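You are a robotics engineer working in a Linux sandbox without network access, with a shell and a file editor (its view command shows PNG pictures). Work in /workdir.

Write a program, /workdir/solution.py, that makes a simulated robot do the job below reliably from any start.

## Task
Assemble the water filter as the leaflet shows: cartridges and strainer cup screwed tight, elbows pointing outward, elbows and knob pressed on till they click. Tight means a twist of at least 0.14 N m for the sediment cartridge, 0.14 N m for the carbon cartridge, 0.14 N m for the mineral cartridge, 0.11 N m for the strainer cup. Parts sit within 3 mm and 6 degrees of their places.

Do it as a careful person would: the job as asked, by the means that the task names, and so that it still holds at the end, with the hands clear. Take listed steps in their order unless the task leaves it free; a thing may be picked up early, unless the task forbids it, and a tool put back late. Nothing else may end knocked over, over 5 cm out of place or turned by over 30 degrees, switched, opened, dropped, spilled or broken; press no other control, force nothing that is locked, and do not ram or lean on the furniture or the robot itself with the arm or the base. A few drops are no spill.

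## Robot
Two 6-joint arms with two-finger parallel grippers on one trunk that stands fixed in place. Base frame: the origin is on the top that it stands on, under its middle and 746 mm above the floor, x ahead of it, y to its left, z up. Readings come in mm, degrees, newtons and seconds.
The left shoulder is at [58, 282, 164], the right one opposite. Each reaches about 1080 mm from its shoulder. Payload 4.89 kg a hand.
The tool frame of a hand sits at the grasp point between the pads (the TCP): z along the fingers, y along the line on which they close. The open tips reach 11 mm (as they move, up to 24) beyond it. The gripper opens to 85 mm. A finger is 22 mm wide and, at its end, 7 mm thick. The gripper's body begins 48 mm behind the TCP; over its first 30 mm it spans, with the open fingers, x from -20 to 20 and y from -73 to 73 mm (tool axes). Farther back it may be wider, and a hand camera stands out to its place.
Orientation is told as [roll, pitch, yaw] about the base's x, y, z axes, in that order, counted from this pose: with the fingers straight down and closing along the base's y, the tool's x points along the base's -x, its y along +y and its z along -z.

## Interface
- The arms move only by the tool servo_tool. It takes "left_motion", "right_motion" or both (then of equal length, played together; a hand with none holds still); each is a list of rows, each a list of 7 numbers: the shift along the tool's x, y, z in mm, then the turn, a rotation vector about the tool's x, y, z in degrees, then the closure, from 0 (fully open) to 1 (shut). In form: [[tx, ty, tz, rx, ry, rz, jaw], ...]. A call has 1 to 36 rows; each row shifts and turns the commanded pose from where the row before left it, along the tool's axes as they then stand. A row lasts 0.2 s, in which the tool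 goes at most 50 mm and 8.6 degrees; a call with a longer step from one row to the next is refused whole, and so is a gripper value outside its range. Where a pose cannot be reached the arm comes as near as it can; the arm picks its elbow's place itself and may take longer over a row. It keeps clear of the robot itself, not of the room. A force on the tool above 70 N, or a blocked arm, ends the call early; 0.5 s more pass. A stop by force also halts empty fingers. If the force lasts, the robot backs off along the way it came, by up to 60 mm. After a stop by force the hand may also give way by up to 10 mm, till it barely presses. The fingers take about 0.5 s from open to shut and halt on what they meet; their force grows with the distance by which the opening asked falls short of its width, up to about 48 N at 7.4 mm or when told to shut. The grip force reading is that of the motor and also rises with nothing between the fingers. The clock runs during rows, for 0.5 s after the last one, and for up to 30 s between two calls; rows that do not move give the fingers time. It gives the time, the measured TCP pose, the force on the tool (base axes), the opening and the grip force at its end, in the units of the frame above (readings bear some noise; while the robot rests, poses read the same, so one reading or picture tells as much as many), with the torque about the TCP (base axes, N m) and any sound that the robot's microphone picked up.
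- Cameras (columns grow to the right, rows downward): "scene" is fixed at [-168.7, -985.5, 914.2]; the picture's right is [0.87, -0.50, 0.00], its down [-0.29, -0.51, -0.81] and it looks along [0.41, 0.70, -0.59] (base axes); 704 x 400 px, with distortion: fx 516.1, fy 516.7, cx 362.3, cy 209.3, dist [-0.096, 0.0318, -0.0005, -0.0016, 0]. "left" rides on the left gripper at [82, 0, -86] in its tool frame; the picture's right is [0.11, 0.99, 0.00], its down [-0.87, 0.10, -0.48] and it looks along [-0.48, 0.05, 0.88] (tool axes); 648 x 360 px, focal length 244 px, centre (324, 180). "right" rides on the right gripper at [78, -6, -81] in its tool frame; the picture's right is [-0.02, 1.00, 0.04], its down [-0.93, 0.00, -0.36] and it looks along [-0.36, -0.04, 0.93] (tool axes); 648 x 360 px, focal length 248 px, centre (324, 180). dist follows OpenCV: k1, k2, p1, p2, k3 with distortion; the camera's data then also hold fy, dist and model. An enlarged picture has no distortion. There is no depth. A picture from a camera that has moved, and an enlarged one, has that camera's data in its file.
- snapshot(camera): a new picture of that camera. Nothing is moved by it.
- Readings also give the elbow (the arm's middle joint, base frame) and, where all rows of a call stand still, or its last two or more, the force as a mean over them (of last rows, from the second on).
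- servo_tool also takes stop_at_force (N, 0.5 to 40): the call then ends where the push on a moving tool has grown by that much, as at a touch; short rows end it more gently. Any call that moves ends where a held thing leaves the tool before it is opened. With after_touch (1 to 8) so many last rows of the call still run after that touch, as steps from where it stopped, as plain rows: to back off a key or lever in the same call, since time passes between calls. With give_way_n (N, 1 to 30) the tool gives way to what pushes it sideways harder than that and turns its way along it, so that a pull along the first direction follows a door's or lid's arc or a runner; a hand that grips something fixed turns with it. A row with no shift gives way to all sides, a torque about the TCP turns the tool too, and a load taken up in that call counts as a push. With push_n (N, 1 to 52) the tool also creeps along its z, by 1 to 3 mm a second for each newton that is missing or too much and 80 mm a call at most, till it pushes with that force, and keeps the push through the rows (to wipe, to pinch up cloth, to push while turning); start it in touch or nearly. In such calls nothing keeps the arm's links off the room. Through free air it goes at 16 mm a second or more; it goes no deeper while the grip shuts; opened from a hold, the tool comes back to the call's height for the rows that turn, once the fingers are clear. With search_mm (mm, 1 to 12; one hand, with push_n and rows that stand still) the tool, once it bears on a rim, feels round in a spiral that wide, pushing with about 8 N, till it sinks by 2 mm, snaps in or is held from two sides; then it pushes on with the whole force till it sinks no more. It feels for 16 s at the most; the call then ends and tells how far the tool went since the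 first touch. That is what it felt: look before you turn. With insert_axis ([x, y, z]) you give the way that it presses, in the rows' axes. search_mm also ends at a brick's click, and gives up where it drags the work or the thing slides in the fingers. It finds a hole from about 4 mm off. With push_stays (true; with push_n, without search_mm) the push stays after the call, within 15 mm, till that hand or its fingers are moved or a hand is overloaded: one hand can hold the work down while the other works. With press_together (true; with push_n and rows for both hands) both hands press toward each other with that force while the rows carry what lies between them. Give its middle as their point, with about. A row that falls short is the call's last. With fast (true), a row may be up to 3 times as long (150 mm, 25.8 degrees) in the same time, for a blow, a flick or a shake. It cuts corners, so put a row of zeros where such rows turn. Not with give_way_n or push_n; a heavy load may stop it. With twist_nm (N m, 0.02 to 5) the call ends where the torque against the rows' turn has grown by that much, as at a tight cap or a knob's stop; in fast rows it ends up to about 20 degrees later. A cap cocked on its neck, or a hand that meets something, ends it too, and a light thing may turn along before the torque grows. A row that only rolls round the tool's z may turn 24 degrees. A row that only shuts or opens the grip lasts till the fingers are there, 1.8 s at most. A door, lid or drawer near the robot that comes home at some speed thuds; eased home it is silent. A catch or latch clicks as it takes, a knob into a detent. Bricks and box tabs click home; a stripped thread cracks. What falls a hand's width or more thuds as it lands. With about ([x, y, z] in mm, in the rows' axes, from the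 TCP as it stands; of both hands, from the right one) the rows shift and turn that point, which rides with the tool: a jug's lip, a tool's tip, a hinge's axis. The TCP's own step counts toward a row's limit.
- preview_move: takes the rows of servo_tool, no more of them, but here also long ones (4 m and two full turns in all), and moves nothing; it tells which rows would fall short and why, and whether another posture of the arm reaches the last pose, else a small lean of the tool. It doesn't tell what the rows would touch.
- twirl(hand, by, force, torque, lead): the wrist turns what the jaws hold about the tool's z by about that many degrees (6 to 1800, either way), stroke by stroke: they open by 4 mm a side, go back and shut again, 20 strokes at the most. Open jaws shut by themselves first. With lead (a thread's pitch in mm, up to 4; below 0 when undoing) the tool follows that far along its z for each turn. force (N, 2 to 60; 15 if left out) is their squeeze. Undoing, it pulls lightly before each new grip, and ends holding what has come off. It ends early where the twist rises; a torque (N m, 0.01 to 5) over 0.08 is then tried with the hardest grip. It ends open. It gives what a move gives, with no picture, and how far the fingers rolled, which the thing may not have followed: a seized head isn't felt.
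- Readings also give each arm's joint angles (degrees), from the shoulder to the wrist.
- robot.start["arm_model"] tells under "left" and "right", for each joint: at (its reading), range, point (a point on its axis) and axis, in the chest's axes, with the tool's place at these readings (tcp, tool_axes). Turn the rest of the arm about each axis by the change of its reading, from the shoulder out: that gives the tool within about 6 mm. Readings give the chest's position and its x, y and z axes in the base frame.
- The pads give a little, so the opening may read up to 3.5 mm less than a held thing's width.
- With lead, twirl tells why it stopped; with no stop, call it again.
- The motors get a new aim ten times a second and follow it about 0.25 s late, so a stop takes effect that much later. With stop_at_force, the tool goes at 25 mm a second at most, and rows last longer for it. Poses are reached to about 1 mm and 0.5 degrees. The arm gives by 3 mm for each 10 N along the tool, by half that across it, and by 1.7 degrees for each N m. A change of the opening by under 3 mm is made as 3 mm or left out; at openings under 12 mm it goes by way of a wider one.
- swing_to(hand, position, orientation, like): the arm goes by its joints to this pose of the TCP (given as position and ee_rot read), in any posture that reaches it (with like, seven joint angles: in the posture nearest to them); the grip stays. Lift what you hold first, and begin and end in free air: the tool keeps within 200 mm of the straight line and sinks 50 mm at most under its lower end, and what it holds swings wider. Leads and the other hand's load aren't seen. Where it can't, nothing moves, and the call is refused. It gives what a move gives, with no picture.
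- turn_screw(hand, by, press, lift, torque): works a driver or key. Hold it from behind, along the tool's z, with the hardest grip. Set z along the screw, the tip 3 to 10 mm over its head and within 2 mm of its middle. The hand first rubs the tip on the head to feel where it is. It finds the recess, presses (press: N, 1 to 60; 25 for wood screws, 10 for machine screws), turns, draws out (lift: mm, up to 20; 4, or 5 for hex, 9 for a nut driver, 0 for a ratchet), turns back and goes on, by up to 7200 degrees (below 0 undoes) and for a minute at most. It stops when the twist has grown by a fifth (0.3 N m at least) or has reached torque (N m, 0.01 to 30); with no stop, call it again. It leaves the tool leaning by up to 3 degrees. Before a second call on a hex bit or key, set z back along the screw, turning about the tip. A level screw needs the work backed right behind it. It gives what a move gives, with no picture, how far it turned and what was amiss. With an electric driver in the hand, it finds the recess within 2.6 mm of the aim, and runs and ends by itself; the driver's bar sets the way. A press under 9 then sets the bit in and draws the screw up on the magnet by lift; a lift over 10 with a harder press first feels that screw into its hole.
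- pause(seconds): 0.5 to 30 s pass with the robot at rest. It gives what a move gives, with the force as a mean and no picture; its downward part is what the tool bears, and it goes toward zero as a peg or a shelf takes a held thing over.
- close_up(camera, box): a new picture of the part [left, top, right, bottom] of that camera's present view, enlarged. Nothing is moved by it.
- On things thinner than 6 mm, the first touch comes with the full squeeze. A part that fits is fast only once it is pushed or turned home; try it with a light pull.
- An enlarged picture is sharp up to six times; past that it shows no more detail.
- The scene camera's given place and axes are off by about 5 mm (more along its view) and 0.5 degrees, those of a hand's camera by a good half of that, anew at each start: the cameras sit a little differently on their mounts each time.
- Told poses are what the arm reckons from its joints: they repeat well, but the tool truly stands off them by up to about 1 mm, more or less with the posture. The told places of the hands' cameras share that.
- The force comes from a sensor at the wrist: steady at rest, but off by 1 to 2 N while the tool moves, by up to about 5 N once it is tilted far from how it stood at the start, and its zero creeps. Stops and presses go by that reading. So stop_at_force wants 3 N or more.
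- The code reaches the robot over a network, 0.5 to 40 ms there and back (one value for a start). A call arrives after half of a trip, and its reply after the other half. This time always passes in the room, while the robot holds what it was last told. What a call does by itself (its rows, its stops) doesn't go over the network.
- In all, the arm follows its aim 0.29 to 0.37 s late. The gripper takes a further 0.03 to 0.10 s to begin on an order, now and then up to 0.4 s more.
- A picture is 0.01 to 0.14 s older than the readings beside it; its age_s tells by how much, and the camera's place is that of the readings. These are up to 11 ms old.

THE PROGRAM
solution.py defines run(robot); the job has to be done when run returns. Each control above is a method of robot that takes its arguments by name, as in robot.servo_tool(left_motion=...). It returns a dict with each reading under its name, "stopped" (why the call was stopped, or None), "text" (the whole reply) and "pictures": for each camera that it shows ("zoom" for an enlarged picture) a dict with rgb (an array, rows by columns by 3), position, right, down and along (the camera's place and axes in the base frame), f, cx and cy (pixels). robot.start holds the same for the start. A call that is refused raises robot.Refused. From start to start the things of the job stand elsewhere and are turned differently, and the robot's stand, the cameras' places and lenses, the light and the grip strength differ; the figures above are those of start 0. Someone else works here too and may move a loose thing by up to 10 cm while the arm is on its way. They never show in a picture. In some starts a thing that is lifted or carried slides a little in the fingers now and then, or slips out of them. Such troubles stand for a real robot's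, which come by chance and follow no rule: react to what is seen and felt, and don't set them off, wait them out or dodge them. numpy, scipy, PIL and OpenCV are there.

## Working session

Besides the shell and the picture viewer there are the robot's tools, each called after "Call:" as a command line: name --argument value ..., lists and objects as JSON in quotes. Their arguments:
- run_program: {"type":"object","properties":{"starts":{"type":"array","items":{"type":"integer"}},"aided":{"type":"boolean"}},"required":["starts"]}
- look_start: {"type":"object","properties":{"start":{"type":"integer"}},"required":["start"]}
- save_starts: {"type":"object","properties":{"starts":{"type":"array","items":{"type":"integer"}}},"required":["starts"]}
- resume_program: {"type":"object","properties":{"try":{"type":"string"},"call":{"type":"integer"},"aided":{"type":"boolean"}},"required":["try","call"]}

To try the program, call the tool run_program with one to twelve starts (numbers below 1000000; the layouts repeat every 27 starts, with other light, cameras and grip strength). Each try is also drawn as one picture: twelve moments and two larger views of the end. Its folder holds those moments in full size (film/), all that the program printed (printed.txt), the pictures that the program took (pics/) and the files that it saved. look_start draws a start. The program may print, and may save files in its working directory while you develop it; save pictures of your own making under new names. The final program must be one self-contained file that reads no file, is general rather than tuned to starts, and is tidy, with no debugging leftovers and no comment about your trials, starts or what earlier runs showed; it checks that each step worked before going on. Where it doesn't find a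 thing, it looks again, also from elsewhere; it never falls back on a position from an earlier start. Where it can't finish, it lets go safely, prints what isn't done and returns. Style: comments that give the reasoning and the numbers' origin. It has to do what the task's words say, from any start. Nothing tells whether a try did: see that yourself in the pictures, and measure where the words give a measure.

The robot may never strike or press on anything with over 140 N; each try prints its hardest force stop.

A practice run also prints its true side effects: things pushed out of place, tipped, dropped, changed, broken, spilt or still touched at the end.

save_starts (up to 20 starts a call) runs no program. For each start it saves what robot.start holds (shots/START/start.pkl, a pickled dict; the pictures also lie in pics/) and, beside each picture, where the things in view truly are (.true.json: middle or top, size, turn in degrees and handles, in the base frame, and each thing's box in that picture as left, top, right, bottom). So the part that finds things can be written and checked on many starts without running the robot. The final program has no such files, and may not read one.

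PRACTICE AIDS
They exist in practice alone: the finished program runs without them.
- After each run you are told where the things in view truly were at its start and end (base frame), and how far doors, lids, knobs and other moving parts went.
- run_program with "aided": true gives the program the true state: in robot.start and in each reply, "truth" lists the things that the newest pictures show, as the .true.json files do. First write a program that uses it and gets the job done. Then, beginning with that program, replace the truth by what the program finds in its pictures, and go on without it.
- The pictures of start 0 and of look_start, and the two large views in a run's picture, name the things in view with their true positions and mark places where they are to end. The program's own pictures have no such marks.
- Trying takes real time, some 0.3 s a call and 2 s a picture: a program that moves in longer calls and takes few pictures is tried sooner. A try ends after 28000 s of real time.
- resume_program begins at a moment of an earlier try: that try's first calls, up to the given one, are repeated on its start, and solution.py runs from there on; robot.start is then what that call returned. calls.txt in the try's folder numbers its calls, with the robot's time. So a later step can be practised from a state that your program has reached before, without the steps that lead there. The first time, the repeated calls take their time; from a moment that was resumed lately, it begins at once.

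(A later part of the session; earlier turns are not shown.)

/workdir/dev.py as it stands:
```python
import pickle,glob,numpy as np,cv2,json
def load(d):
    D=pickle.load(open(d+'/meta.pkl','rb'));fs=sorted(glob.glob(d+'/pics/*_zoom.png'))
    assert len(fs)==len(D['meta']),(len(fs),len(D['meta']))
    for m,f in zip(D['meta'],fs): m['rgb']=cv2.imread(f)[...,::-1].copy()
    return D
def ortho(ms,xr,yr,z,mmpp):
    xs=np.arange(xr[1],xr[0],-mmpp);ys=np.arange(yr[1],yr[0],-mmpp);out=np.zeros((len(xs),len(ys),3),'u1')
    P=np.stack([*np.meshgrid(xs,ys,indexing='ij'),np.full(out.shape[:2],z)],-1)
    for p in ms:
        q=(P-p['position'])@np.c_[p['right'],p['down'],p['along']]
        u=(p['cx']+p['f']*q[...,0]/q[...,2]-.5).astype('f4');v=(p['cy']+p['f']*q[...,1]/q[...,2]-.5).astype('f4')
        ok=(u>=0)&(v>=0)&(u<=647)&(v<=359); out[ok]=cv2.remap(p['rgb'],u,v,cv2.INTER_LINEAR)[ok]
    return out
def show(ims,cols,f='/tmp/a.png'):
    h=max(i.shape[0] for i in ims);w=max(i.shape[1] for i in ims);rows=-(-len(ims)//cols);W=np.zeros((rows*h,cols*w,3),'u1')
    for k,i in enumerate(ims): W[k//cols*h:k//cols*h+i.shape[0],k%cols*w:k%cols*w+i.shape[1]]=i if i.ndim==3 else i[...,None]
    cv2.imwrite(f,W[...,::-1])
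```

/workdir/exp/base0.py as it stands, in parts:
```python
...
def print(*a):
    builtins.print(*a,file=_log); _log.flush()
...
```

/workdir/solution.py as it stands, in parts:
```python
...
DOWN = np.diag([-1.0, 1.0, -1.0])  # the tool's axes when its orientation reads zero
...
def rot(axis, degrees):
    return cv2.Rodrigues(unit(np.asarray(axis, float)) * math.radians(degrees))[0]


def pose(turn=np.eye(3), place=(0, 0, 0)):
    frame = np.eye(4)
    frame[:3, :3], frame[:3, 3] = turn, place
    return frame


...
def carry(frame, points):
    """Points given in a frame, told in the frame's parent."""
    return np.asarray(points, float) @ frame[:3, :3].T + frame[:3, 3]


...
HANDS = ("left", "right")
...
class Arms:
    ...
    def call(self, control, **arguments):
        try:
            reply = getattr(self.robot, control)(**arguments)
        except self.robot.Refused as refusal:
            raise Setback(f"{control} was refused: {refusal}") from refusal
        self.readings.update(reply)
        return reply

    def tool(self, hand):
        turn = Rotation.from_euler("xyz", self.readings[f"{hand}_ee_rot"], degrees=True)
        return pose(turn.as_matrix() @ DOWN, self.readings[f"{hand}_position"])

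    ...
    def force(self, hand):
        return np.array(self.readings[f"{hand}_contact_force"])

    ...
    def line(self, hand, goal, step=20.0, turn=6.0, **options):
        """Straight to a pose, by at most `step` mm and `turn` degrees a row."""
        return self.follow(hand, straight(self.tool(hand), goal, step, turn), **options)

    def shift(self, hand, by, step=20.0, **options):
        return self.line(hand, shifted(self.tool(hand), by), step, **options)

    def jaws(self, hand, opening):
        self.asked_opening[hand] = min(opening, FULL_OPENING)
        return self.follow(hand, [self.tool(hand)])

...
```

```bash
cd /workdir && cat > exp/lab.py <<'EOF'

import time,pickle
_log=open('log.txt','w')
def say(*a):
    print(*a,file=_log);_log.flush()
STD=('clock','left_','right_','chest','left j','right j')
def extra(r): return [l[:150] for l in r['text'].split('\n') if l and not l.startswith(STD) and l!=r['stopped']]
class Lab(Arms):
    def truth(s,h):
        return {t['name'].split()[0] if 'cup' not in t['name'] else 'cup':t for t in s.robot.snapshot(camera=h)['truth']}
    def mani(s,h):
        t=s.truth(h).get('filter') or s.lastm; s.lastm=t; s.s=t['size'][0]/264
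        return pose(rot(Z,t['yaw']),[*t['centre'][:2],t['foot_top_z'][0]])
    def rep(s,h,r,tag,thing=None):
        t=s.truth(h) if thing else {}
        say(tag,'t',r['clock'],r[h+'_position'],r[h+'_ee_rot'],'F',r[h+'_contact_force'],'M',r[h+'_torque'],'w',r[h+'_gripper_width'],r[h+'_grip_force'],'|',(r['stopped'] or '')[:70],*extra(r),*[(t[k]['centre'],t[k]['yaw'],t[k]['tilt']) for k in('filter',thing) if k in t])
    def to(s,h,T,step=35,fine=0):
        r=s.line(h,T,step,8,still=2)
        for i in range(fine):
            e=s.tool(h)[:3,3]-T[:3,3]; r=s.line(h,T,step,8,still=2); say('  fine',np.round(e,1),np.round(s.tool(h)[:3,3]-T[:3,3],1))
        return r
    def roll(s,h,deg,per=12,dz=0,**k):
        n=math.ceil(abs(deg)/per); jaw=1-s.asked_opening[h]/85
        return s.call('servo_tool',**{h+'_motion':[[0,0,dz/n,0,0,deg/n,jaw]]*n},**k)
EOF
cat > exp/p2.py <<'EOF'
def run(robot):
    b=Lab(robot);h='left'
    for k in HANDS: T=b.tool(k);T[2,3]=340;b.to(k,T)
    b.to('right',pose(DOWN,[400,-330,300])); b.to(h,pose(DOWN,[395,320,300]))
    M=b.mani(h);s=b.s
    for name,x,push,lim in(('sediment',-80,15,0.25),('carbon',0,30,0.3)):
        t=b.truth(h)[name];c=np.array(t['centre']);top=t['foot_top_z'][1]
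        R=rot(Z,75)@DOWN
        b.jaws(h,70);b.to(h,pose(R,[*c[:2],200]));b.to(h,pose(R,[*c[:2],top-8]),fine=2);b.rep(h,b.jaws(h,0),'grip',name)
        b.shift(h,160*Z);M=b.mani(h);p=carry(M,np.array([x,26,50])*s)+(110*s-8+4)*Z
        b.to(h,pose(R,[*p[:2],270]));b.to(h,pose(R,p),fine=3);b.rep(h,b.call('pause',seconds=.5),'above',name)
        b.rep(h,b.shift(h,-20*Z,1.5,stop_at_force=4,still=0),'touch',name)
        b.rep(h,b.call('pause',seconds=.5),'pause',name)
        for st in range(9):
            for k in range(3):
                r=b.roll(h,60,12,push_n=push,twist_nm=lim);b.rep(h,r,'roll%d.%d'%(st,k),name if k==2 or r['stopped'] else None)
                if r['stopped']:break
            if r['stopped']:
                b.rep(h,b.call('pause',seconds=.5),'pause',name)
                for k in range(6): b.rep(h,b.roll(h,3,1,push_n=push),'creep',name)
                b.rep(h,b.shift(h,push/3.3*Z),'unload',name)
                b.jaws(h,62);break
            b.rep(h,b.shift(h,push/3.3*Z),'unload')
            b.jaws(h,62);b.roll(h,-180,24);b.rep(h,b.jaws(h,0),'regrip',name)
        b.jaws(h,62);b.shift(h,120*Z);b.to(h,pose(R,[395,320,300]))
    h='right'
    for name,x,gz,w in(('mesh',-36,4,35),('flow',36,8,50)):
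        b.to(h,pose(DOWN,[340,-200,200]))
        t=b.truth(h)[name];c=np.array(t['centre']);foot,top=t['foot_top_z'];R=rot(Z,-15)@DOWN
        b.jaws(h,w);b.to(h,pose(R,[*c[:2],100]));b.to(h,pose(R,[*c[:2],top+gz+6]),fine=2);b.rep(h,b.jaws(h,0),'grip',name)
        b.shift(h,200*Z);M=b.mani(h);p=carry(M,np.array([x,-44,50])*s)+(top+gz+6-foot+3)*Z;R=rot(Z,-15)@DOWN
        b.to(h,pose(R,[*p[:2],230]));b.to(h,pose(R,p),fine=2);b.rep(h,b.call('pause',seconds=.5),'above',name)
        b.rep(h,b.shift(h,-25*Z,1.5,stop_at_force=4,still=0),'touch',name)
        b.rep(h,b.call('pause',seconds=.5),'pause',name)
        for k in range(4 if name=='mesh' else 14):
            r=b.shift(h,-1.5*Z);b.rep(h,r,'push',name)
            if b.force(h)[2]>45:break
        b.rep(h,b.shift(h,b.force(h)[2]/2.6*Z),'unload',name)
        if name=='flow':
            for k in range(2): b.rep(h,b.shift(h,1*Z),'pull',name)
            b.shift(h,-2*Z)
        b.jaws(h,w);b.shift(h,150*Z);b.rep(h,b.call('pause',seconds=.5),'off',name)
EOF
cat src/[a-e]_*.py exp/lab.py exp/p2.py > solution.py
```

```text
(no output)
```

Call:
run_program --starts '[7]' --aided true

```text
start 7: the program ran to its end; ended at 284 s after 260 calls; force stops 0; side effects: none; picture: runs/012_start7/film.png
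truly, at the start (base frame, mm): filter manifold middle [288.0, 72.0, 18.0], turned 75.0 degrees; mesh strainer middle [383.0, -122.0, 18.0], turned 168.0 degrees; sediment cartridge middle [395.0, 320.0, 59.0], turned 76.0 degrees; carbon cartridge middle [309.0, 317.0, 59.0], turned -7.0 degrees; mineral cartridge middle [262.0, 275.0, 27.0], turned 79.0 degrees; strainer cup middle [322.0, -172.0, 19.0], turned 72.0 degrees; red elbow middle [368.0, -229.0, 12.0], turned 78.0 degrees; blue elbow middle [395.0, -181.0, 12.0], turned 173.0 degrees; flow knob middle [263.0, -234.0, 15.0], turned 57.0 degrees; water filter leaflet middle [590.0, 53.0, 125.0], turned -95.0 degrees; fittings board middle [329.0, -177.0, 1.0], turned -93.0 degrees
truly, at the end (base frame, mm): filter manifold middle [288.0, 72.0, 18.0], turned 75.0 degrees; mesh strainer middle [321.0, 24.0, 45.0], turned 171.0 degrees; sediment cartridge middle [238.0, -2.0, 89.0], turned -5.0 degrees; carbon cartridge middle [260.0, 79.0, 89.0], turned -64.0 degrees; mineral cartridge middle [263.0, 277.0, 26.0], turned 79.0 degrees; strainer cup middle [318.0, -171.0, 19.0], turned 157.0 degrees; red elbow middle [368.0, -229.0, 12.0], turned 78.0 degrees; blue elbow middle [395.0, -181.0, 12.0], turned 173.0 degrees; flow knob middle [341.0, 97.0, 46.0], turned 59.0 degrees; water filter leaflet middle [590.0, 53.0, 125.0], turned -95.0 degrees; cartridge board middle [309.0, 317.0, 1.0], turned -88.0 degrees; fittings board middle [329.0, -177.0, 1.0], turned -93.0 degrees
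```

```bash
cd /workdir && cat > short.sh <<'EOF'
sed -e 's/\.0\b//g; s/, /,/g; s/the left tool //; s/the right tool //; s/stopped in row/ROW/; s/ (left hand)//; s/ (right hand)//' "$@"
EOF
sh short.sh runs/012_start7/log.txt | grep -v unload | cut -c1-250 | head -75
```

```text
  fine [-0.6 -0.1  0.3] [0.6 0.2 0.3]
  fine [0.6 0.2 0.3] [0.6 0.2 0.3]
grip t 18.6 [395.7,319.9,109.4] [-0.1,0,75.1] F [-0.8,-0.3,2.5] M [-0.08,-0.14,-0.03] w 50.4 55.3 |  ([288,72,18],75,0) ([396,319,59],76,0)
  fine [-0.2  0.2 -0.1] [ 0.7 -0.3 -0.2]
  fine [ 0.7 -0.3 -0.2] [-0.2 -0.8  0.2]
  fine [-0.2 -0.8  0.2] [ 0.6  0.6 -0.3]
above t 31.2 [240.5,-1.4,155.6] [-0.1,0.1,74.6] F [-0.1,1.3,-2.4] M [-0.18,0,0] w 50.4 55.2 |  ([288,72,18],75,0) ([240,-2,105],76,0)
touch t 33 [240.4,-1.4,151.4] [-0.1,0.1,74.6] F [0.5,0.2,-1.6] M [-0.02,0.06,-0.02] w 50.4 55.3 | ROW 6: the force on the tool changed by as much ([288,72,18],75,0) ([240,-2,101],76,0)
pause t 34.1 [240.4,-1.4,151.2] [-0.1,0.1,74.6] F [0.2,-0.3,-1.6] M [0.06,0.04,-0.01] w 50.4 55.7 |  ([288,72,18],75,0) ([240,-3,101],76,0)
roll0 t 35.7 [238.9,-1.9,146.8] [0.4,0.2,14.6] F [-5.9,2.2,13.6] M [0.21,0.04,0.02] w 50.4 55.5 | 
roll0.1 t 37.4 [238.4,-2.4,146.2] [0.4,0.2,-45.4] F [-6.3,0.4,9.5] M [0.12,0.1,0.03] w 50.4 55.7 | 
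roll0.2 t 39 [237.7,-2.5,145.5] [0.1,-0.2,-105.2] F [-10.2,-1.4,11.5] M [0.05,-0.51,0.03] w 50.4 55.6 |  ([288,71,18],75,0) ([238,-2,96],-104,0)
regrip t 45.5 [238.4,-1,144.2] [0.3,0.1,74.8] F [-3.9,2.8,0.4] M [-0.09,-0.04,-0.04] w 50.4 56.1 |  ([288,71,18],75,0) ([238,-2,96],-104,0)
roll1 t 47.2 [238.9,-1.4,143.4] [0.2,0.2,14.8] F [-4.9,0.2,12] M [0.3,0.05,0.02] w 50.4 55.9 | 
roll1.1 t 48.8 [238.8,-2.7,142.9] [0.2,0.1,-45.2] F [-5.4,-3.1,11.4] M [0.41,-0.28,0.04] w 50.4 55.4 | 
roll1.2 t 50.5 [237.9,-2.6,141.9] [0,-0.2,-105.1] F [-10,-1.3,15.1] M [0.1,0.02,0.01] w 50.4 55.9 |  ([288,71,18],75,0) ([238,-2,94],76,0)
regrip t 57.6 [238.6,-1,140.5] [0.3,0.1,75] F [-4.2,2.9,0.2] M [-0.05,-0.03,-0.03] w 50.4 55.1 |  ([288,71,18],75,0) ([238,-2,94],76,0)
roll2 t 59.3 [239.1,-1.9,140] [0.3,0.2,14.8] F [-5.3,0.9,14.2] M [0.38,0.17,0.02] w 50.4 55.7 | 
roll2.1 t 60.9 [239,-2.7,139.5] [0.2,0.1,-45.2] F [-6.6,-1.6,14.8] M [0.34,-0.21,0.04] w 50.4 55.7 | 
roll2.2 t 62.6 [237.9,-2.7,138.6] [0.1,-0.2,-105.1] F [-8.5,-2.2,15.3] M [0.11,-0.09,0.05] w 50.4 55.8 |  ([288,71,18],75,0) ([238,-2,92],-104,0)
regrip t 69.2 [238.6,-0.8,137.2] [0.3,0.1,74.7] F [-5.5,3.8,0] M [-0.12,-0.18,-0.01] w 50.4 56 |  ([288,71,18],75,0) ([238,-2,92],-104,0)
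roll3 t 70.9 [239.3,-1.9,136.2] [0.2,0.2,14.7] F [-6.4,3.1,15.2] M [0.18,0.06,0.03] w 50.4 55.9 | 
roll3.1 t 72.6 [238.9,-2.8,135.9] [0.2,0.1,-44.9] F [-6,-3,13.9] M [0.48,-0.04,0.03] w 50.4 55.9 | 
roll3.2 t 74.2 [237.8,-2.9,134.9] [0,-0.2,-105] F [-9.8,-1,15.8] M [-0.08,0.07,0.05] w 50.4 54.8 |  ([288,71,18],75,0) ([238,-2,90],76,0)
regrip t 81.3 [238.4,-1,133.7] [0.4,0.2,74.8] F [-7.9,2.1,0.8] M [-0.11,-0.17,-0.04] w 50.4 55.7 |  ([288,71,18],75,0) ([238,-2,90],76,0)
roll4 t 83 [239,-1.8,133.1] [0.3,0.3,15] F [-6.4,1.2,15] M [0.31,0.01,0.09] w 50.4 55.9 | 
roll4.1 t 84.3 [240.9,-2.2,132.2] [-0.3,0,-8.8] F [4.8,-0.4,-0.8] M [-0.23,-0.02,-0.22] w 49.3 52.3 | ROW 4: the torque grew by the amount asked; the ([288,71,18],75,0) ([238,-2,89],3,0)
pause t 85.3 [240.9,-2.2,132.2] [-0.3,0,-8.7] F [4.1,-0.9,-0.4] M [-0.27,0,-0.21] w 49.3 52 |  ([288,71,18],75,0) ([238,-2,89],3,0)
creep t 86.6 [240.9,-2.4,132.1] [-0.3,0.1,-10.8] F [0.1,3.4,16.9] M [-0.3,0.06,0.25] w 49.3 52.2 |  ([288,71,18],75,0) ([238,-2,89],1,0)
creep t 87.9 [240.9,-2.5,132.1] [-0.3,0.1,-13.9] F [0.9,1.9,13.3] M [-0.19,0.09,0.25] w 49.3 52.8 |  ([288,71,18],75,0) ([238,-2,89],-2,0)
creep t 89.1 [240.8,-2.7,132.1] [-0.3,0.1,-16.5] F [1.1,2,13.7] M [-0.22,0.15,0.53] w 49.3 52.2 |  ([288,71,18],75,0) ([238,-2,89],-5,0)
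creep t 90.4 [240.6,-2.7,131.9] [-0.1,0.3,-17.3] F [-0.5,0.8,13.6] M [-0.01,0.11,1.51] w 49.7 52.4 |  ([288,71,18],75,0) ([238,-2,89],-5,0)
creep t 91.7 [240.7,-2.8,131.8] [0.1,0.4,-19.6] F [-0.7,0.2,13.9] M [-0.01,0.07,1.95] w 49.7 53.9 |  ([288,71,18],75,0) ([238,-2,89],-5,0)
creep t 93 [240.8,-3.1,131.4] [-0.1,0.2,-23.5] F [0.5,1.4,14.5] M [-0.17,0.15,1.51] w 50 55.3 |  ([288,71,18],75,0) ([238,-2,89],-5,0)
  fine [-0.2  0.   0.2] [-0.2  0.   0.2]
  fine [-0.2  0.   0.2] [-0.2  0.   0.2]
grip t 111.7 [309.3,317.2,109.5] [0.3,0.2,74.8] F [-2.1,0.3,3.5] M [-0.11,0.05,-0.02] w 49.7 54.5 |  ([288,71,18],75,0) ([309,317,59],-7,0)
  fine [ 1.4 -0.2  0.5] [-0.6  0.2 -0.1]
  fine [-0.6  0.2 -0.1] [ 0.6 -0.4  0.1]
  fine [ 0.6 -0.4  0.1] [ 0.6 -0.5 -0.6]
above t 123.5 [262.2,77.6,155.3] [0.3,0,74.8] F [-0.1,0.1,-2.4] M [-0.03,-0.02,-0.01] w 49.7 55.4 |  ([288,71,18],75,0) ([262,78,105],-7,0)
touch t 125.4 [259.7,78.9,148.2] [-0.1,0,74.8] F [-3.7,1.2,-4.4] M [0.03,-0.27,0.02] w 49.7 54.2 | ROW 7: the force on the tool changed by as much ([288,71,18],75,0) ([260,79,98],-6,0)
pause t 126.5 [259.8,78.9,148.2] [-0.1,0,74.8] F [-5.5,2.9,-2.1] M [-0.07,-0.37,-0.01] w 49.7 54.1 |  ([288,71,18],75,0) ([260,79,98],-6,0)
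roll0 t 128.1 [259.6,78.8,147.4] [-0.1,0.1,15.3] F [-10.4,9.1,27.2] M [0.01,0.05,0.03] w 49.7 54.1 | 
roll0.1 t 129.8 [259.6,79,146.8] [-0.1,0.1,-44.8] F [-10.1,8.8,28] M [0.05,0.1,0.05] w 49.7 54.1 | 
roll0.2 t 131.4 [259.9,79.1,145.9] [-0.2,0.1,-104.8] F [-8.9,9.8,24.6] M [0.33,0.17,0.04] w 49.7 54 |  ([288,71,18],75,0) ([260,79,96],174,0)
regrip t 137.9 [259.8,78.3,145.3] [0.6,0.3,75.3] F [-5.5,1.4,-0.6] M [-0.02,0.39,0.01] w 49.7 55.4 |  ([288,71,18],75,0) ([260,79,96],175,0)
roll1 t 139.6 [259,78.7,144.4] [0.6,0.4,15.3] F [-13.1,6.3,28] M [0.42,0.14,0.04] w 49.7 56 | 
roll1.1 t 141.2 [259.2,79.7,143.7] [0.3,0.5,-44.6] F [-13.5,10.2,28.2] M [0.38,0.07,0.04] w 49.7 55.3 | 
roll1.2 t 142.9 [260.1,79.8,142.7] [0,0.4,-104.7] F [-10.9,12,27.5] M [0.13,-0.21,0.02] w 49.7 55.1 |  ([288,71,18],75,0) ([260,79,94],-5,0)
regrip t 150 [259.8,78.4,141.4] [0.4,0.2,75.3] F [-8.1,2.3,1.1] M [-0.07,-0.12,0.01] w 49.3 55.5 |  ([288,71,18],75,0) ([260,79,94],-4,0)
roll2 t 151.7 [259,78.9,140.5] [0.4,0.3,15.2] F [-13.8,7.8,30.5] M [0.31,0.14,0.02] w 49.3 55.4 | 
roll2.1 t 153.3 [259.4,79.5,139.9] [0.3,0.4,-44.7] F [-14,10.4,27.1] M [0.31,-0.13,0.02] w 49.3 55.6 | 
roll2.2 t 155 [259.9,79.9,138.8] [0.1,0.3,-104.6] F [-12.7,11.3,28.3] M [0.4,-0.23,0.02] w 49.3 55.7 |  ([288,71,18],75,0) ([260,79,92],177,0)
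regrip t 162.1 [259.8,78.9,137.8] [0.5,0.2,75] F [-6.3,1.9,0.9] M [-0.11,0.2,0] w 49.3 55.7 |  ([288,72,18],75,0) ([260,79,92],176,0)
roll3 t 163.8 [259.3,79.2,137.2] [0.4,0.3,15.1] F [-12.2,7,28.3] M [0.27,0.14,0.05] w 49.3 55.3 | 
roll3.1 t 165.4 [259.5,79.4,136.2] [0.3,0.4,-44.6] F [-11.7,10,27.3] M [0.39,-0.08,0.04] w 49.3 55.4 | 
roll3.2 t 167.1 [259.7,79.9,135.6] [0.1,0.4,-104.9] F [-11.3,11.6,28] M [0.29,-0.15,0.02] w 49.3 55.7 |  ([288,72,18],75,0) ([260,79,89],-4,0)
regrip t 173.5 [259.7,78.5,134.3] [0.5,0.2,75.1] F [-9.2,2.6,1.5] M [-0.12,-0.21,-0.04] w 49.3 55 |  ([288,72,18],75,0) ([260,79,89],-4,0)
roll4 t 175.2 [259,79,133.3] [0.5,0.3,15.7] F [-13,7,28.1] M [0.37,0.21,0.26] w 49.3 55.5 | 
roll4.1 t 176.1 [259.8,79.5,132.4] [0,0.4,13.2] F [3.6,0.7,0.1] M [-0.17,0.04,-0.27] w 50 55.8 | ROW 2: the torque grew by the amount asked; the ([288,72,18],75,0) ([260,79,89],-60,0)
pause t 177.1 [259.8,79.5,132.4] [0,0.4,13.4] F [3.4,0.7,0] M [-0.2,0.04,-0.26] w 50 56.1 |  ([288,72,18],75,0) ([260,79,89],-60,0)
creep t 178.4 [259.9,79.4,132.3] [0.1,0.4,11.5] F [-3.2,6.7,29] M [0.11,0.22,0.23] w 50 55.7 |  ([288,72,18],75,0) ([260,79,89],-62,0)
creep t 179.7 [259.9,79.4,132.3] [0.1,0.4,8.8] F [-3.8,7.5,31.3] M [0.06,0.15,0.32] w 50 55.8 |  ([288,72,18],75,0) ([260,79,89],-64,0)
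creep t 181 [259.5,79.2,132.1] [0.1,0,7.3] F [-3.6,6.7,29.4] M [-0.01,0.07,1.29] w 50 55.8 |  ([288,72,18],75,0) ([260,79,89],-64,0)
creep t 182.2 [259.7,79.4,131] [0.1,-0.1,4.2] F [-3.1,5.7,27.9] M [0.1,0.03,1.15] w 50.4 55.4 |  ([288,72,18],75,0) ([260,79,89],-64,0)
creep t 183.5 [259.7,79.2,130] [0.2,0.1,0.8] F [-3.8,6.8,29.1] M [-0.05,-0.05,0.92] w 50 55.4 |  ([288,72,18],75,0) ([260,79,89],-64,0)
creep t 184.8 [259.8,79.5,128.8] [0,0.1,-2.4] F [-2,6.2,28.1] M [0.09,0.13,0.79] w 50 55.9 |  ([288,72,18],75,0) ([260,79,89],-64,0)
  fine [-0.2  0.1 -0.1] [0.8 0.5 0.1]
  fine [0.8 0.5 0.1] [-0.1 -0.6  0.8]
grip t 204.8 [382.8,-122.8,45.3] [-0.1,0,-14.9] F [0.4,0.6,0.1] M [-0.1,0.05,-0.03] w 14.3 56.1 |  ([288,72,18],75,0) ([383,-122,18],168,0)
  fine [ 0.1 -0.1 -0.1] [-0.  -0.1 -0.1]
  fine [-0.  -0.1 -0.1] [-0.  -0.2 -0.1]
above t 215.5 [322.8,23.4,90.4] [0.4,-0.2,-14.9] F [-0.2,0.2,-0.4] M [-0.03,-0.03,-0.01] w 14.3 55.9 |  ([288,72,18],75,0) ([322,24,64],168,0)
touch t 217.7 [323,23.5,81.8] [0.4,-0.2,-14.9] F [-0.4,0.4,0.7] M [-0.07,0.01,-0.01] w 14.3 56.2 | ROW 8: the force on the tool changed by as muc ([288,72,18],75,0) ([322,25,55],168,0)
```

```bash
cd /workdir && sh short.sh runs/012_start7/log.txt | tail -n +84 | grep -v fine| cut -c1-200; python3 -c "
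import pickle
d=pickle.load(open('shots/7/start.pkl','rb'));print(d.keys())"
```

```text
above t 215.5 [322.8,23.4,90.4] [0.4,-0.2,-14.9] F [-0.2,0.2,-0.4] M [-0.03,-0.03,-0.01] w 14.3 55.9 |  ([288,72,18],75,0) ([322,24,64],168,0)
touch t 217.7 [323,23.5,81.8] [0.4,-0.2,-14.9] F [-0.4,0.4,0.7] M [-0.07,0.01,-0.01] w 14.3 56.2 | ROW 8: the force on the tool changed by as muc ([288,72,18],75,0) ([322,25,55],168,0)
pause t 218.7 [323,23.5,81.8] [0.4,-0.2,-14.9] F [-0.1,0.7,0] M [-0.09,-0.01,-0.01] w 14.3 55.7 |  ([288,72,18],75,0) ([322,25,55],168,0)
push t 220 [322.8,23.4,81.5] [0.4,-0.1,-14.9] F [-1.6,0.2,2.5] M [-0.11,0,0] w 14.3 55.3 |  ([288,72,18],75,0) ([322,25,55],168,0)
push t 221.3 [322.4,23.3,81.1] [0.4,-0.1,-14.9] F [-2,-0.3,4.8] M [-0.17,0.09,-0.01] w 14.3 55.2 |  ([288,72,18],75,0) ([322,24,54],168,0)
push t 222.5 [322.4,23.3,81.1] [0.3,0,-14.9] F [-5.2,-2.5,11.1] M [-0.19,0.16,-0.01] w 14.3 55.8 |  ([288,72,18],75,0) ([322,24,54],168,0)
push t 223.8 [322.3,23.2,81] [0.2,0,-14.9] F [-6.1,-3,13.5] M [-0.23,0.16,0] w 14.3 55.3 |  ([288,72,18],75,0) ([322,24,54],168,0)
unload t 225.1 [322.9,23.3,81.6] [0.3,-0.1,-14.9] F [-2.4,-0.3,3.1] M [-0.14,0.1,-0.01] w 14.3 56.2 |  ([288,72,18],75,0) ([322,24,55],168,0)
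off t 230 [322.5,23.4,230.5] [0.3,-0.1,-15.4] F [0.1,0.8,-0.4] M [-0.12,0.01,-0.04] w 35.3 0.2 |  ([288,72,18],75,0) ([321,24,45],171,0)
grip t 241.5 [263.3,-233.7,43.5] [0,0.4,-15.2] F [0.7,0.2,0.3] M [-0.03,0.09,-0.03] w 31.1 55.2 |  ([288,72,18],75,0) ([263,-233,15],57,0)
above t 253.3 [342.6,96.7,89.1] [0,0.3,-14.7] F [-0.4,0.3,-0.3] M [-0.04,-0.07,-0.04] w 31.1 55.2 |  ([288,72,18],75,0) ([342,98,61],57,0)
touch t 255.2 [341.7,96.1,83.3] [-0.1,0.3,-14.7] F [0.3,0.1,0.2] M [-0.1,0.08,-0.02] w 31.1 55.4 | ROW 7: the force on the tool changed by as muc ([288,72,18],75,0) ([341,97,55],57,0)
pause t 256.2 [341.7,96.1,83.3] [-0.1,0.3,-14.7] F [0.3,0.4,0.1] M [-0.1,0.06,-0.03] w 31.1 55.4 |  ([288,72,18],75,0) ([341,97,55],57,0)
push t 257.5 [342,96.2,83.3] [-0.2,0.5,-14.7] F [-2.1,-0.7,2.7] M [-0.13,0.18,-0.02] w 31.1 55.7 |  ([288,72,18],75,0) ([341,97,55],57,0)
push t 258.8 [341.9,96.2,83.3] [-0.1,0.4,-14.7] F [-1.1,-1.1,7] M [-0.16,0.16,-0.02] w 31.1 55.4 |  ([288,72,18],75,0) ([341,97,55],57,0)
push t 260.1 [341.9,96.2,83.3] [-0.2,0.4,-14.7] F [-1.3,-1.4,9.6] M [-0.21,0.18,-0.02] w 31.1 55.9 |  ([288,72,18],75,0) ([341,97,55],58,0)
push t 261.3 [342,96.2,83.2] [-0.2,0.4,-14.7] F [-2,-2.4,14.2] M [-0.25,0.22,-0.02] w 31.1 55.7 |  ([288,72,18],75,0) ([341,97,55],58,1)
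push t 262.6 [342,96.2,83.2] [-0.3,0.4,-14.7] F [-2.5,-2.9,16.5] M [-0.29,0.22,-0.01] w 31.1 55.3 |  ([288,72,18],75,0) ([341,97,55],58,1)
push t 263.9 [342.1,96.2,83.2] [-0.3,0.4,-14.7] F [-2.9,-3.8,21.2] M [-0.34,0.32,-0.02] w 31.1 55.6 |  ([288,72,18],75,0) ([341,97,55],58,1)
push t 265.1 [342.1,96,74.5] [-0.1,0.2,-14.7] F [-1.1,-2,5.1] M [-0.11,0.01,-0.01] w 31.1 55.7 |  ([288,72,18],75,0) ([341,97,46],58,2)
push t 266.4 [342.1,95.9,74.4] [-0.1,0.2,-14.7] F [-1.5,-1.5,8.4] M [-0.14,-0.02,-0.01] w 31.1 55.8 |  ([288,72,18],75,0) ([341,97,46],58,2)
push t 267.7 [342.1,95.9,74.3] [0,0.2,-14.7] F [-1.7,-1.9,10.7] M [-0.14,0.02,-0.01] w 31.1 55.7 |  ([288,72,18],75,0) ([341,97,46],58,2)
push t 269 [342.1,96,74.1] [0,0.2,-14.7] F [-2.5,-2.9,15.4] M [-0.15,0.04,0] w 31.1 55.6 |  ([288,72,18],75,0) ([341,97,46],58,2)
push t 270.3 [342.1,96,74] [-0.1,0.2,-14.7] F [-3.1,-3.3,17.7] M [-0.21,0.07,0] w 31.1 55.9 |  ([288,72,18],75,0) ([341,97,46],58,2)
push t 271.6 [342.1,96.3,74] [-0.1,0.3,-14.7] F [-4,-4.7,22.8] M [-0.25,0.13,0] w 31.1 55.5 |  ([288,72,18],75,0) ([341,97,46],58,2)
push t 272.8 [342.2,96.3,73.9] [-0.1,0.3,-14.7] F [-4.3,-5.3,25.2] M [-0.26,0.21,-0.01] w 31.1 55.2 |  ([288,72,18],75,0) ([341,97,45],58,2)
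push t 274.1 [342.2,96.3,73.8] [-0.2,0.3,-14.7] F [-4.7,-5.7,27.5] M [-0.33,0.24,0] w 31.1 55.6 |  ([288,72,18],75,0) ([341,97,45],58,2)
unload t 275.4 [342.1,96.2,74.5] [-0.1,0.2,-14.7] F [-1,-0.9,5.1] M [-0.13,0.04,-0.02] w 31.1 56.4 |  ([288,72,18],75,0) ([341,97,46],58,2)
pull t 276.7 [342,96.1,74.5] [-0.1,0.2,-14.7] F [-0.3,-0.4,3.5] M [-0.1,0.06,-0.02] w 31.1 55.6 |  ([288,72,18],75,0) ([341,97,46],58,2)
pull t 277.9 [342,96,74.5] [-0.1,0.3,-14.7] F [0.1,0.4,0.5] M [-0.1,0.04,-0.02] w 31.1 55.1 |  ([288,72,18],75,0) ([341,97,46],58,2)
off t 284.1 [341.8,96.7,222.7] [-0.1,0.3,-14.7] F [0.4,0.7,-0.7] M [-0.09,0.05,-0.03] w 50.4 0.1 |  ([288,72,18],75,0) ([341,97,46],59,0)
dict_keys(['stopped', 'text', 'clock', 'left_position', 'left_ee_rot', 'left_contact_force', 'left_torque', 'left_gripper_width', 'left_grip_force', 'left_joint angles', 'left_elbow', 'right_position', 'right_ee_rot', 'right_contact_force', 'right_torque', 'right_gripper_width', 'right_grip_force', 'right_joint angles', 'right_elbow', 'chest position', 'chest axes', 'pictures', 'arm_model'])
```

```bash
cd /workdir && ls runs/012_start7/film; grep -il "sound\|click" -r runs/012_start7 --include=*.txt --include=*.json; sed -n 222,232p runs/012_start7/calls.txt | cut -c1-200; python3 -c "
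import cv2
i=cv2.imread('runs/012_start7/film.png');print(i.shape);cv2.imwrite('/tmp/a.png',i[i.shape[0]*6//10:])"
```

```text
00_0s.png
01_19s.png
02_36s.png
03_59s.png
04_77s.png
05_94s.png
06_114s.png
07_137s.png
08_162s.png
09_205s.png
10_245s.png
11_284s.png
222 257.5 s servo_tool
223 257.5 s snapshot
224 258.8 s servo_tool
225 258.8 s snapshot
226 260.1 s servo_tool
227 260.1 s snapshot
228 261.3 s servo_tool
229 261.3 s snapshot
230 262.6 s servo_tool
231 262.6 s snapshot
232 263.9 s servo_tool
(1000, 1280, 3)
```

View /tmp/a.png

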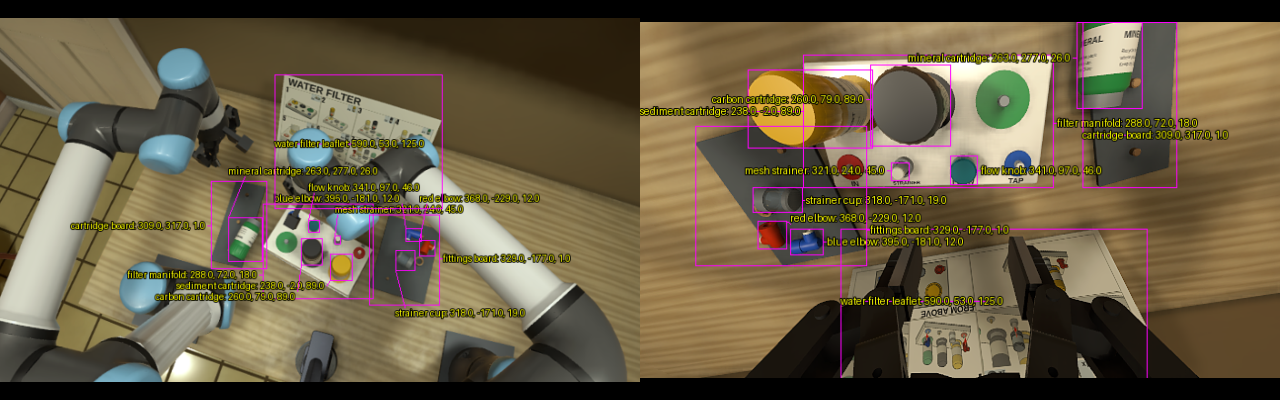

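```bash
cd /workdir
cat >> dev.py <<'EOF'
def mosaic(ms):
    f=min(m['f'] for m in ms)
    lo=np.min([-np.array([m['cx'],m['cy']])*f/m['f'] for m in ms],0);hi=np.max([(np.array(m['rgb'].shape[1::-1])-[m['cx'],m['cy']])*f/m['f'] for m in ms],0)
    sz=tuple(np.round(hi-lo).astype(int));out=np.zeros((sz[1],sz[0],3),'u1')
    for m in ms:
        k=f/m['f'];o=(.5-np.array([m['cx'],m['cy']]))*k-lo-.5
        cv2.warpAffine(m['rgb'],np.array([[k,0,o[0]],[0,k,o[1]]]),sz,out,borderMode=cv2.BORDER_TRANSPARENT)
    return dict(ms[0],rgb=out,f=f,cx=-lo[0],cy=-lo[1])
def get(D,h,tag): return mosaic([m for m in D['meta'] if m['hand']==h and m['tag']==tag])
STARTS=[0,1,2,3,4,5,6,8,9,10,12,17]
EOF
python3 -c "
from dev import *
ims=[]
for s in STARTS:
    D=load('runs/011_start%d'%s);p=get(D,'right','scan2');print(p['rgb'].shape,end=' ');ims.append(cv2.resize(p['rgb'],(430,330),interpolation=cv2.INTER_AREA))
show(ims,4)"
```

```text
(1059, 1264, 3) (1061, 1227, 3) (1058, 1270, 3) (1061, 1232, 3) (1058, 1230, 3) (1058, 1248, 3) (1061, 1221, 3) (1060, 1256, 3) (1061, 1232, 3) (1058, 1263, 3) (1060, 1231, 3) (1058, 1222, 3) 
```

View /tmp/a.png

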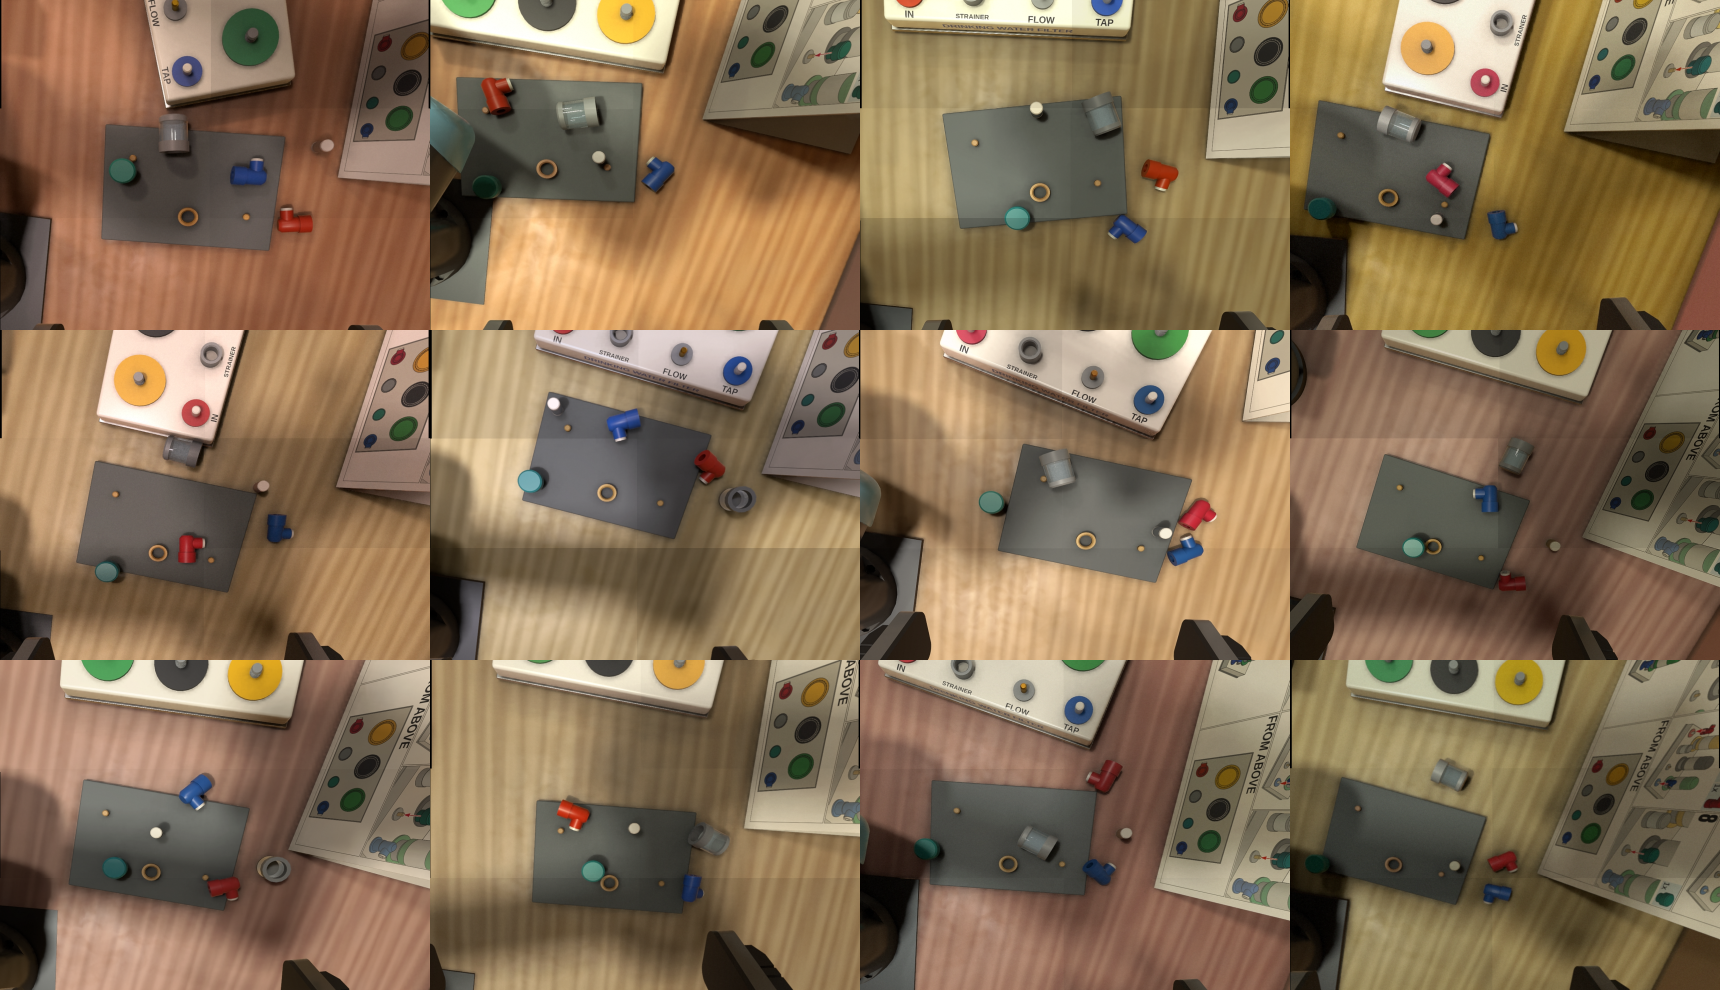

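```bash
cd /workdir && ls runs/006_start7/*.png | tr '\n' ' '; python3 -c "
from dev import *
D=load('runs/011_start6')
a=get(D,'right','scan0')['rgb'];b=get(D,'right','cal5')['rgb'];c=get(D,'right','cal4')['rgb'];print(a.shape)
d=get(D,'left','scan2')['rgb'];print(d.shape)
show([a[300:660,300:948],b,c,d[120:480,50:698]],2)"
```

```text
runs/006_start7/blue_ob.png runs/006_start7/blue_side.png runs/006_start7/blue_top.png runs/006_start7/cart_side.png runs/006_start7/cart_top.png runs/006_start7/cup_ob.png runs/006_start7/cup_side.png runs/006_start7/cup_side2.png runs/006_start7/cup_top.png runs/006_start7/film.png runs/006_start7/g_front.png runs/006_start7/g_front0.png runs/006_start7/g_front20.png runs/006_start7/g_front40.png runs/006_start7/g_front60.png runs/006_start7/g_front85.png runs/006_start7/g_side.png runs/006_start7/g_side0.png runs/006_start7/g_side_w.png runs/006_start7/knob_side.png runs/006_start7/man_top.png runs/006_start7/mesh_ob.png runs/006_start7/mesh_side.png runs/006_start7/stud_side.png runs/006_start7/stud_side2.png (1009, 1287, 3)
(591, 648, 3)
```

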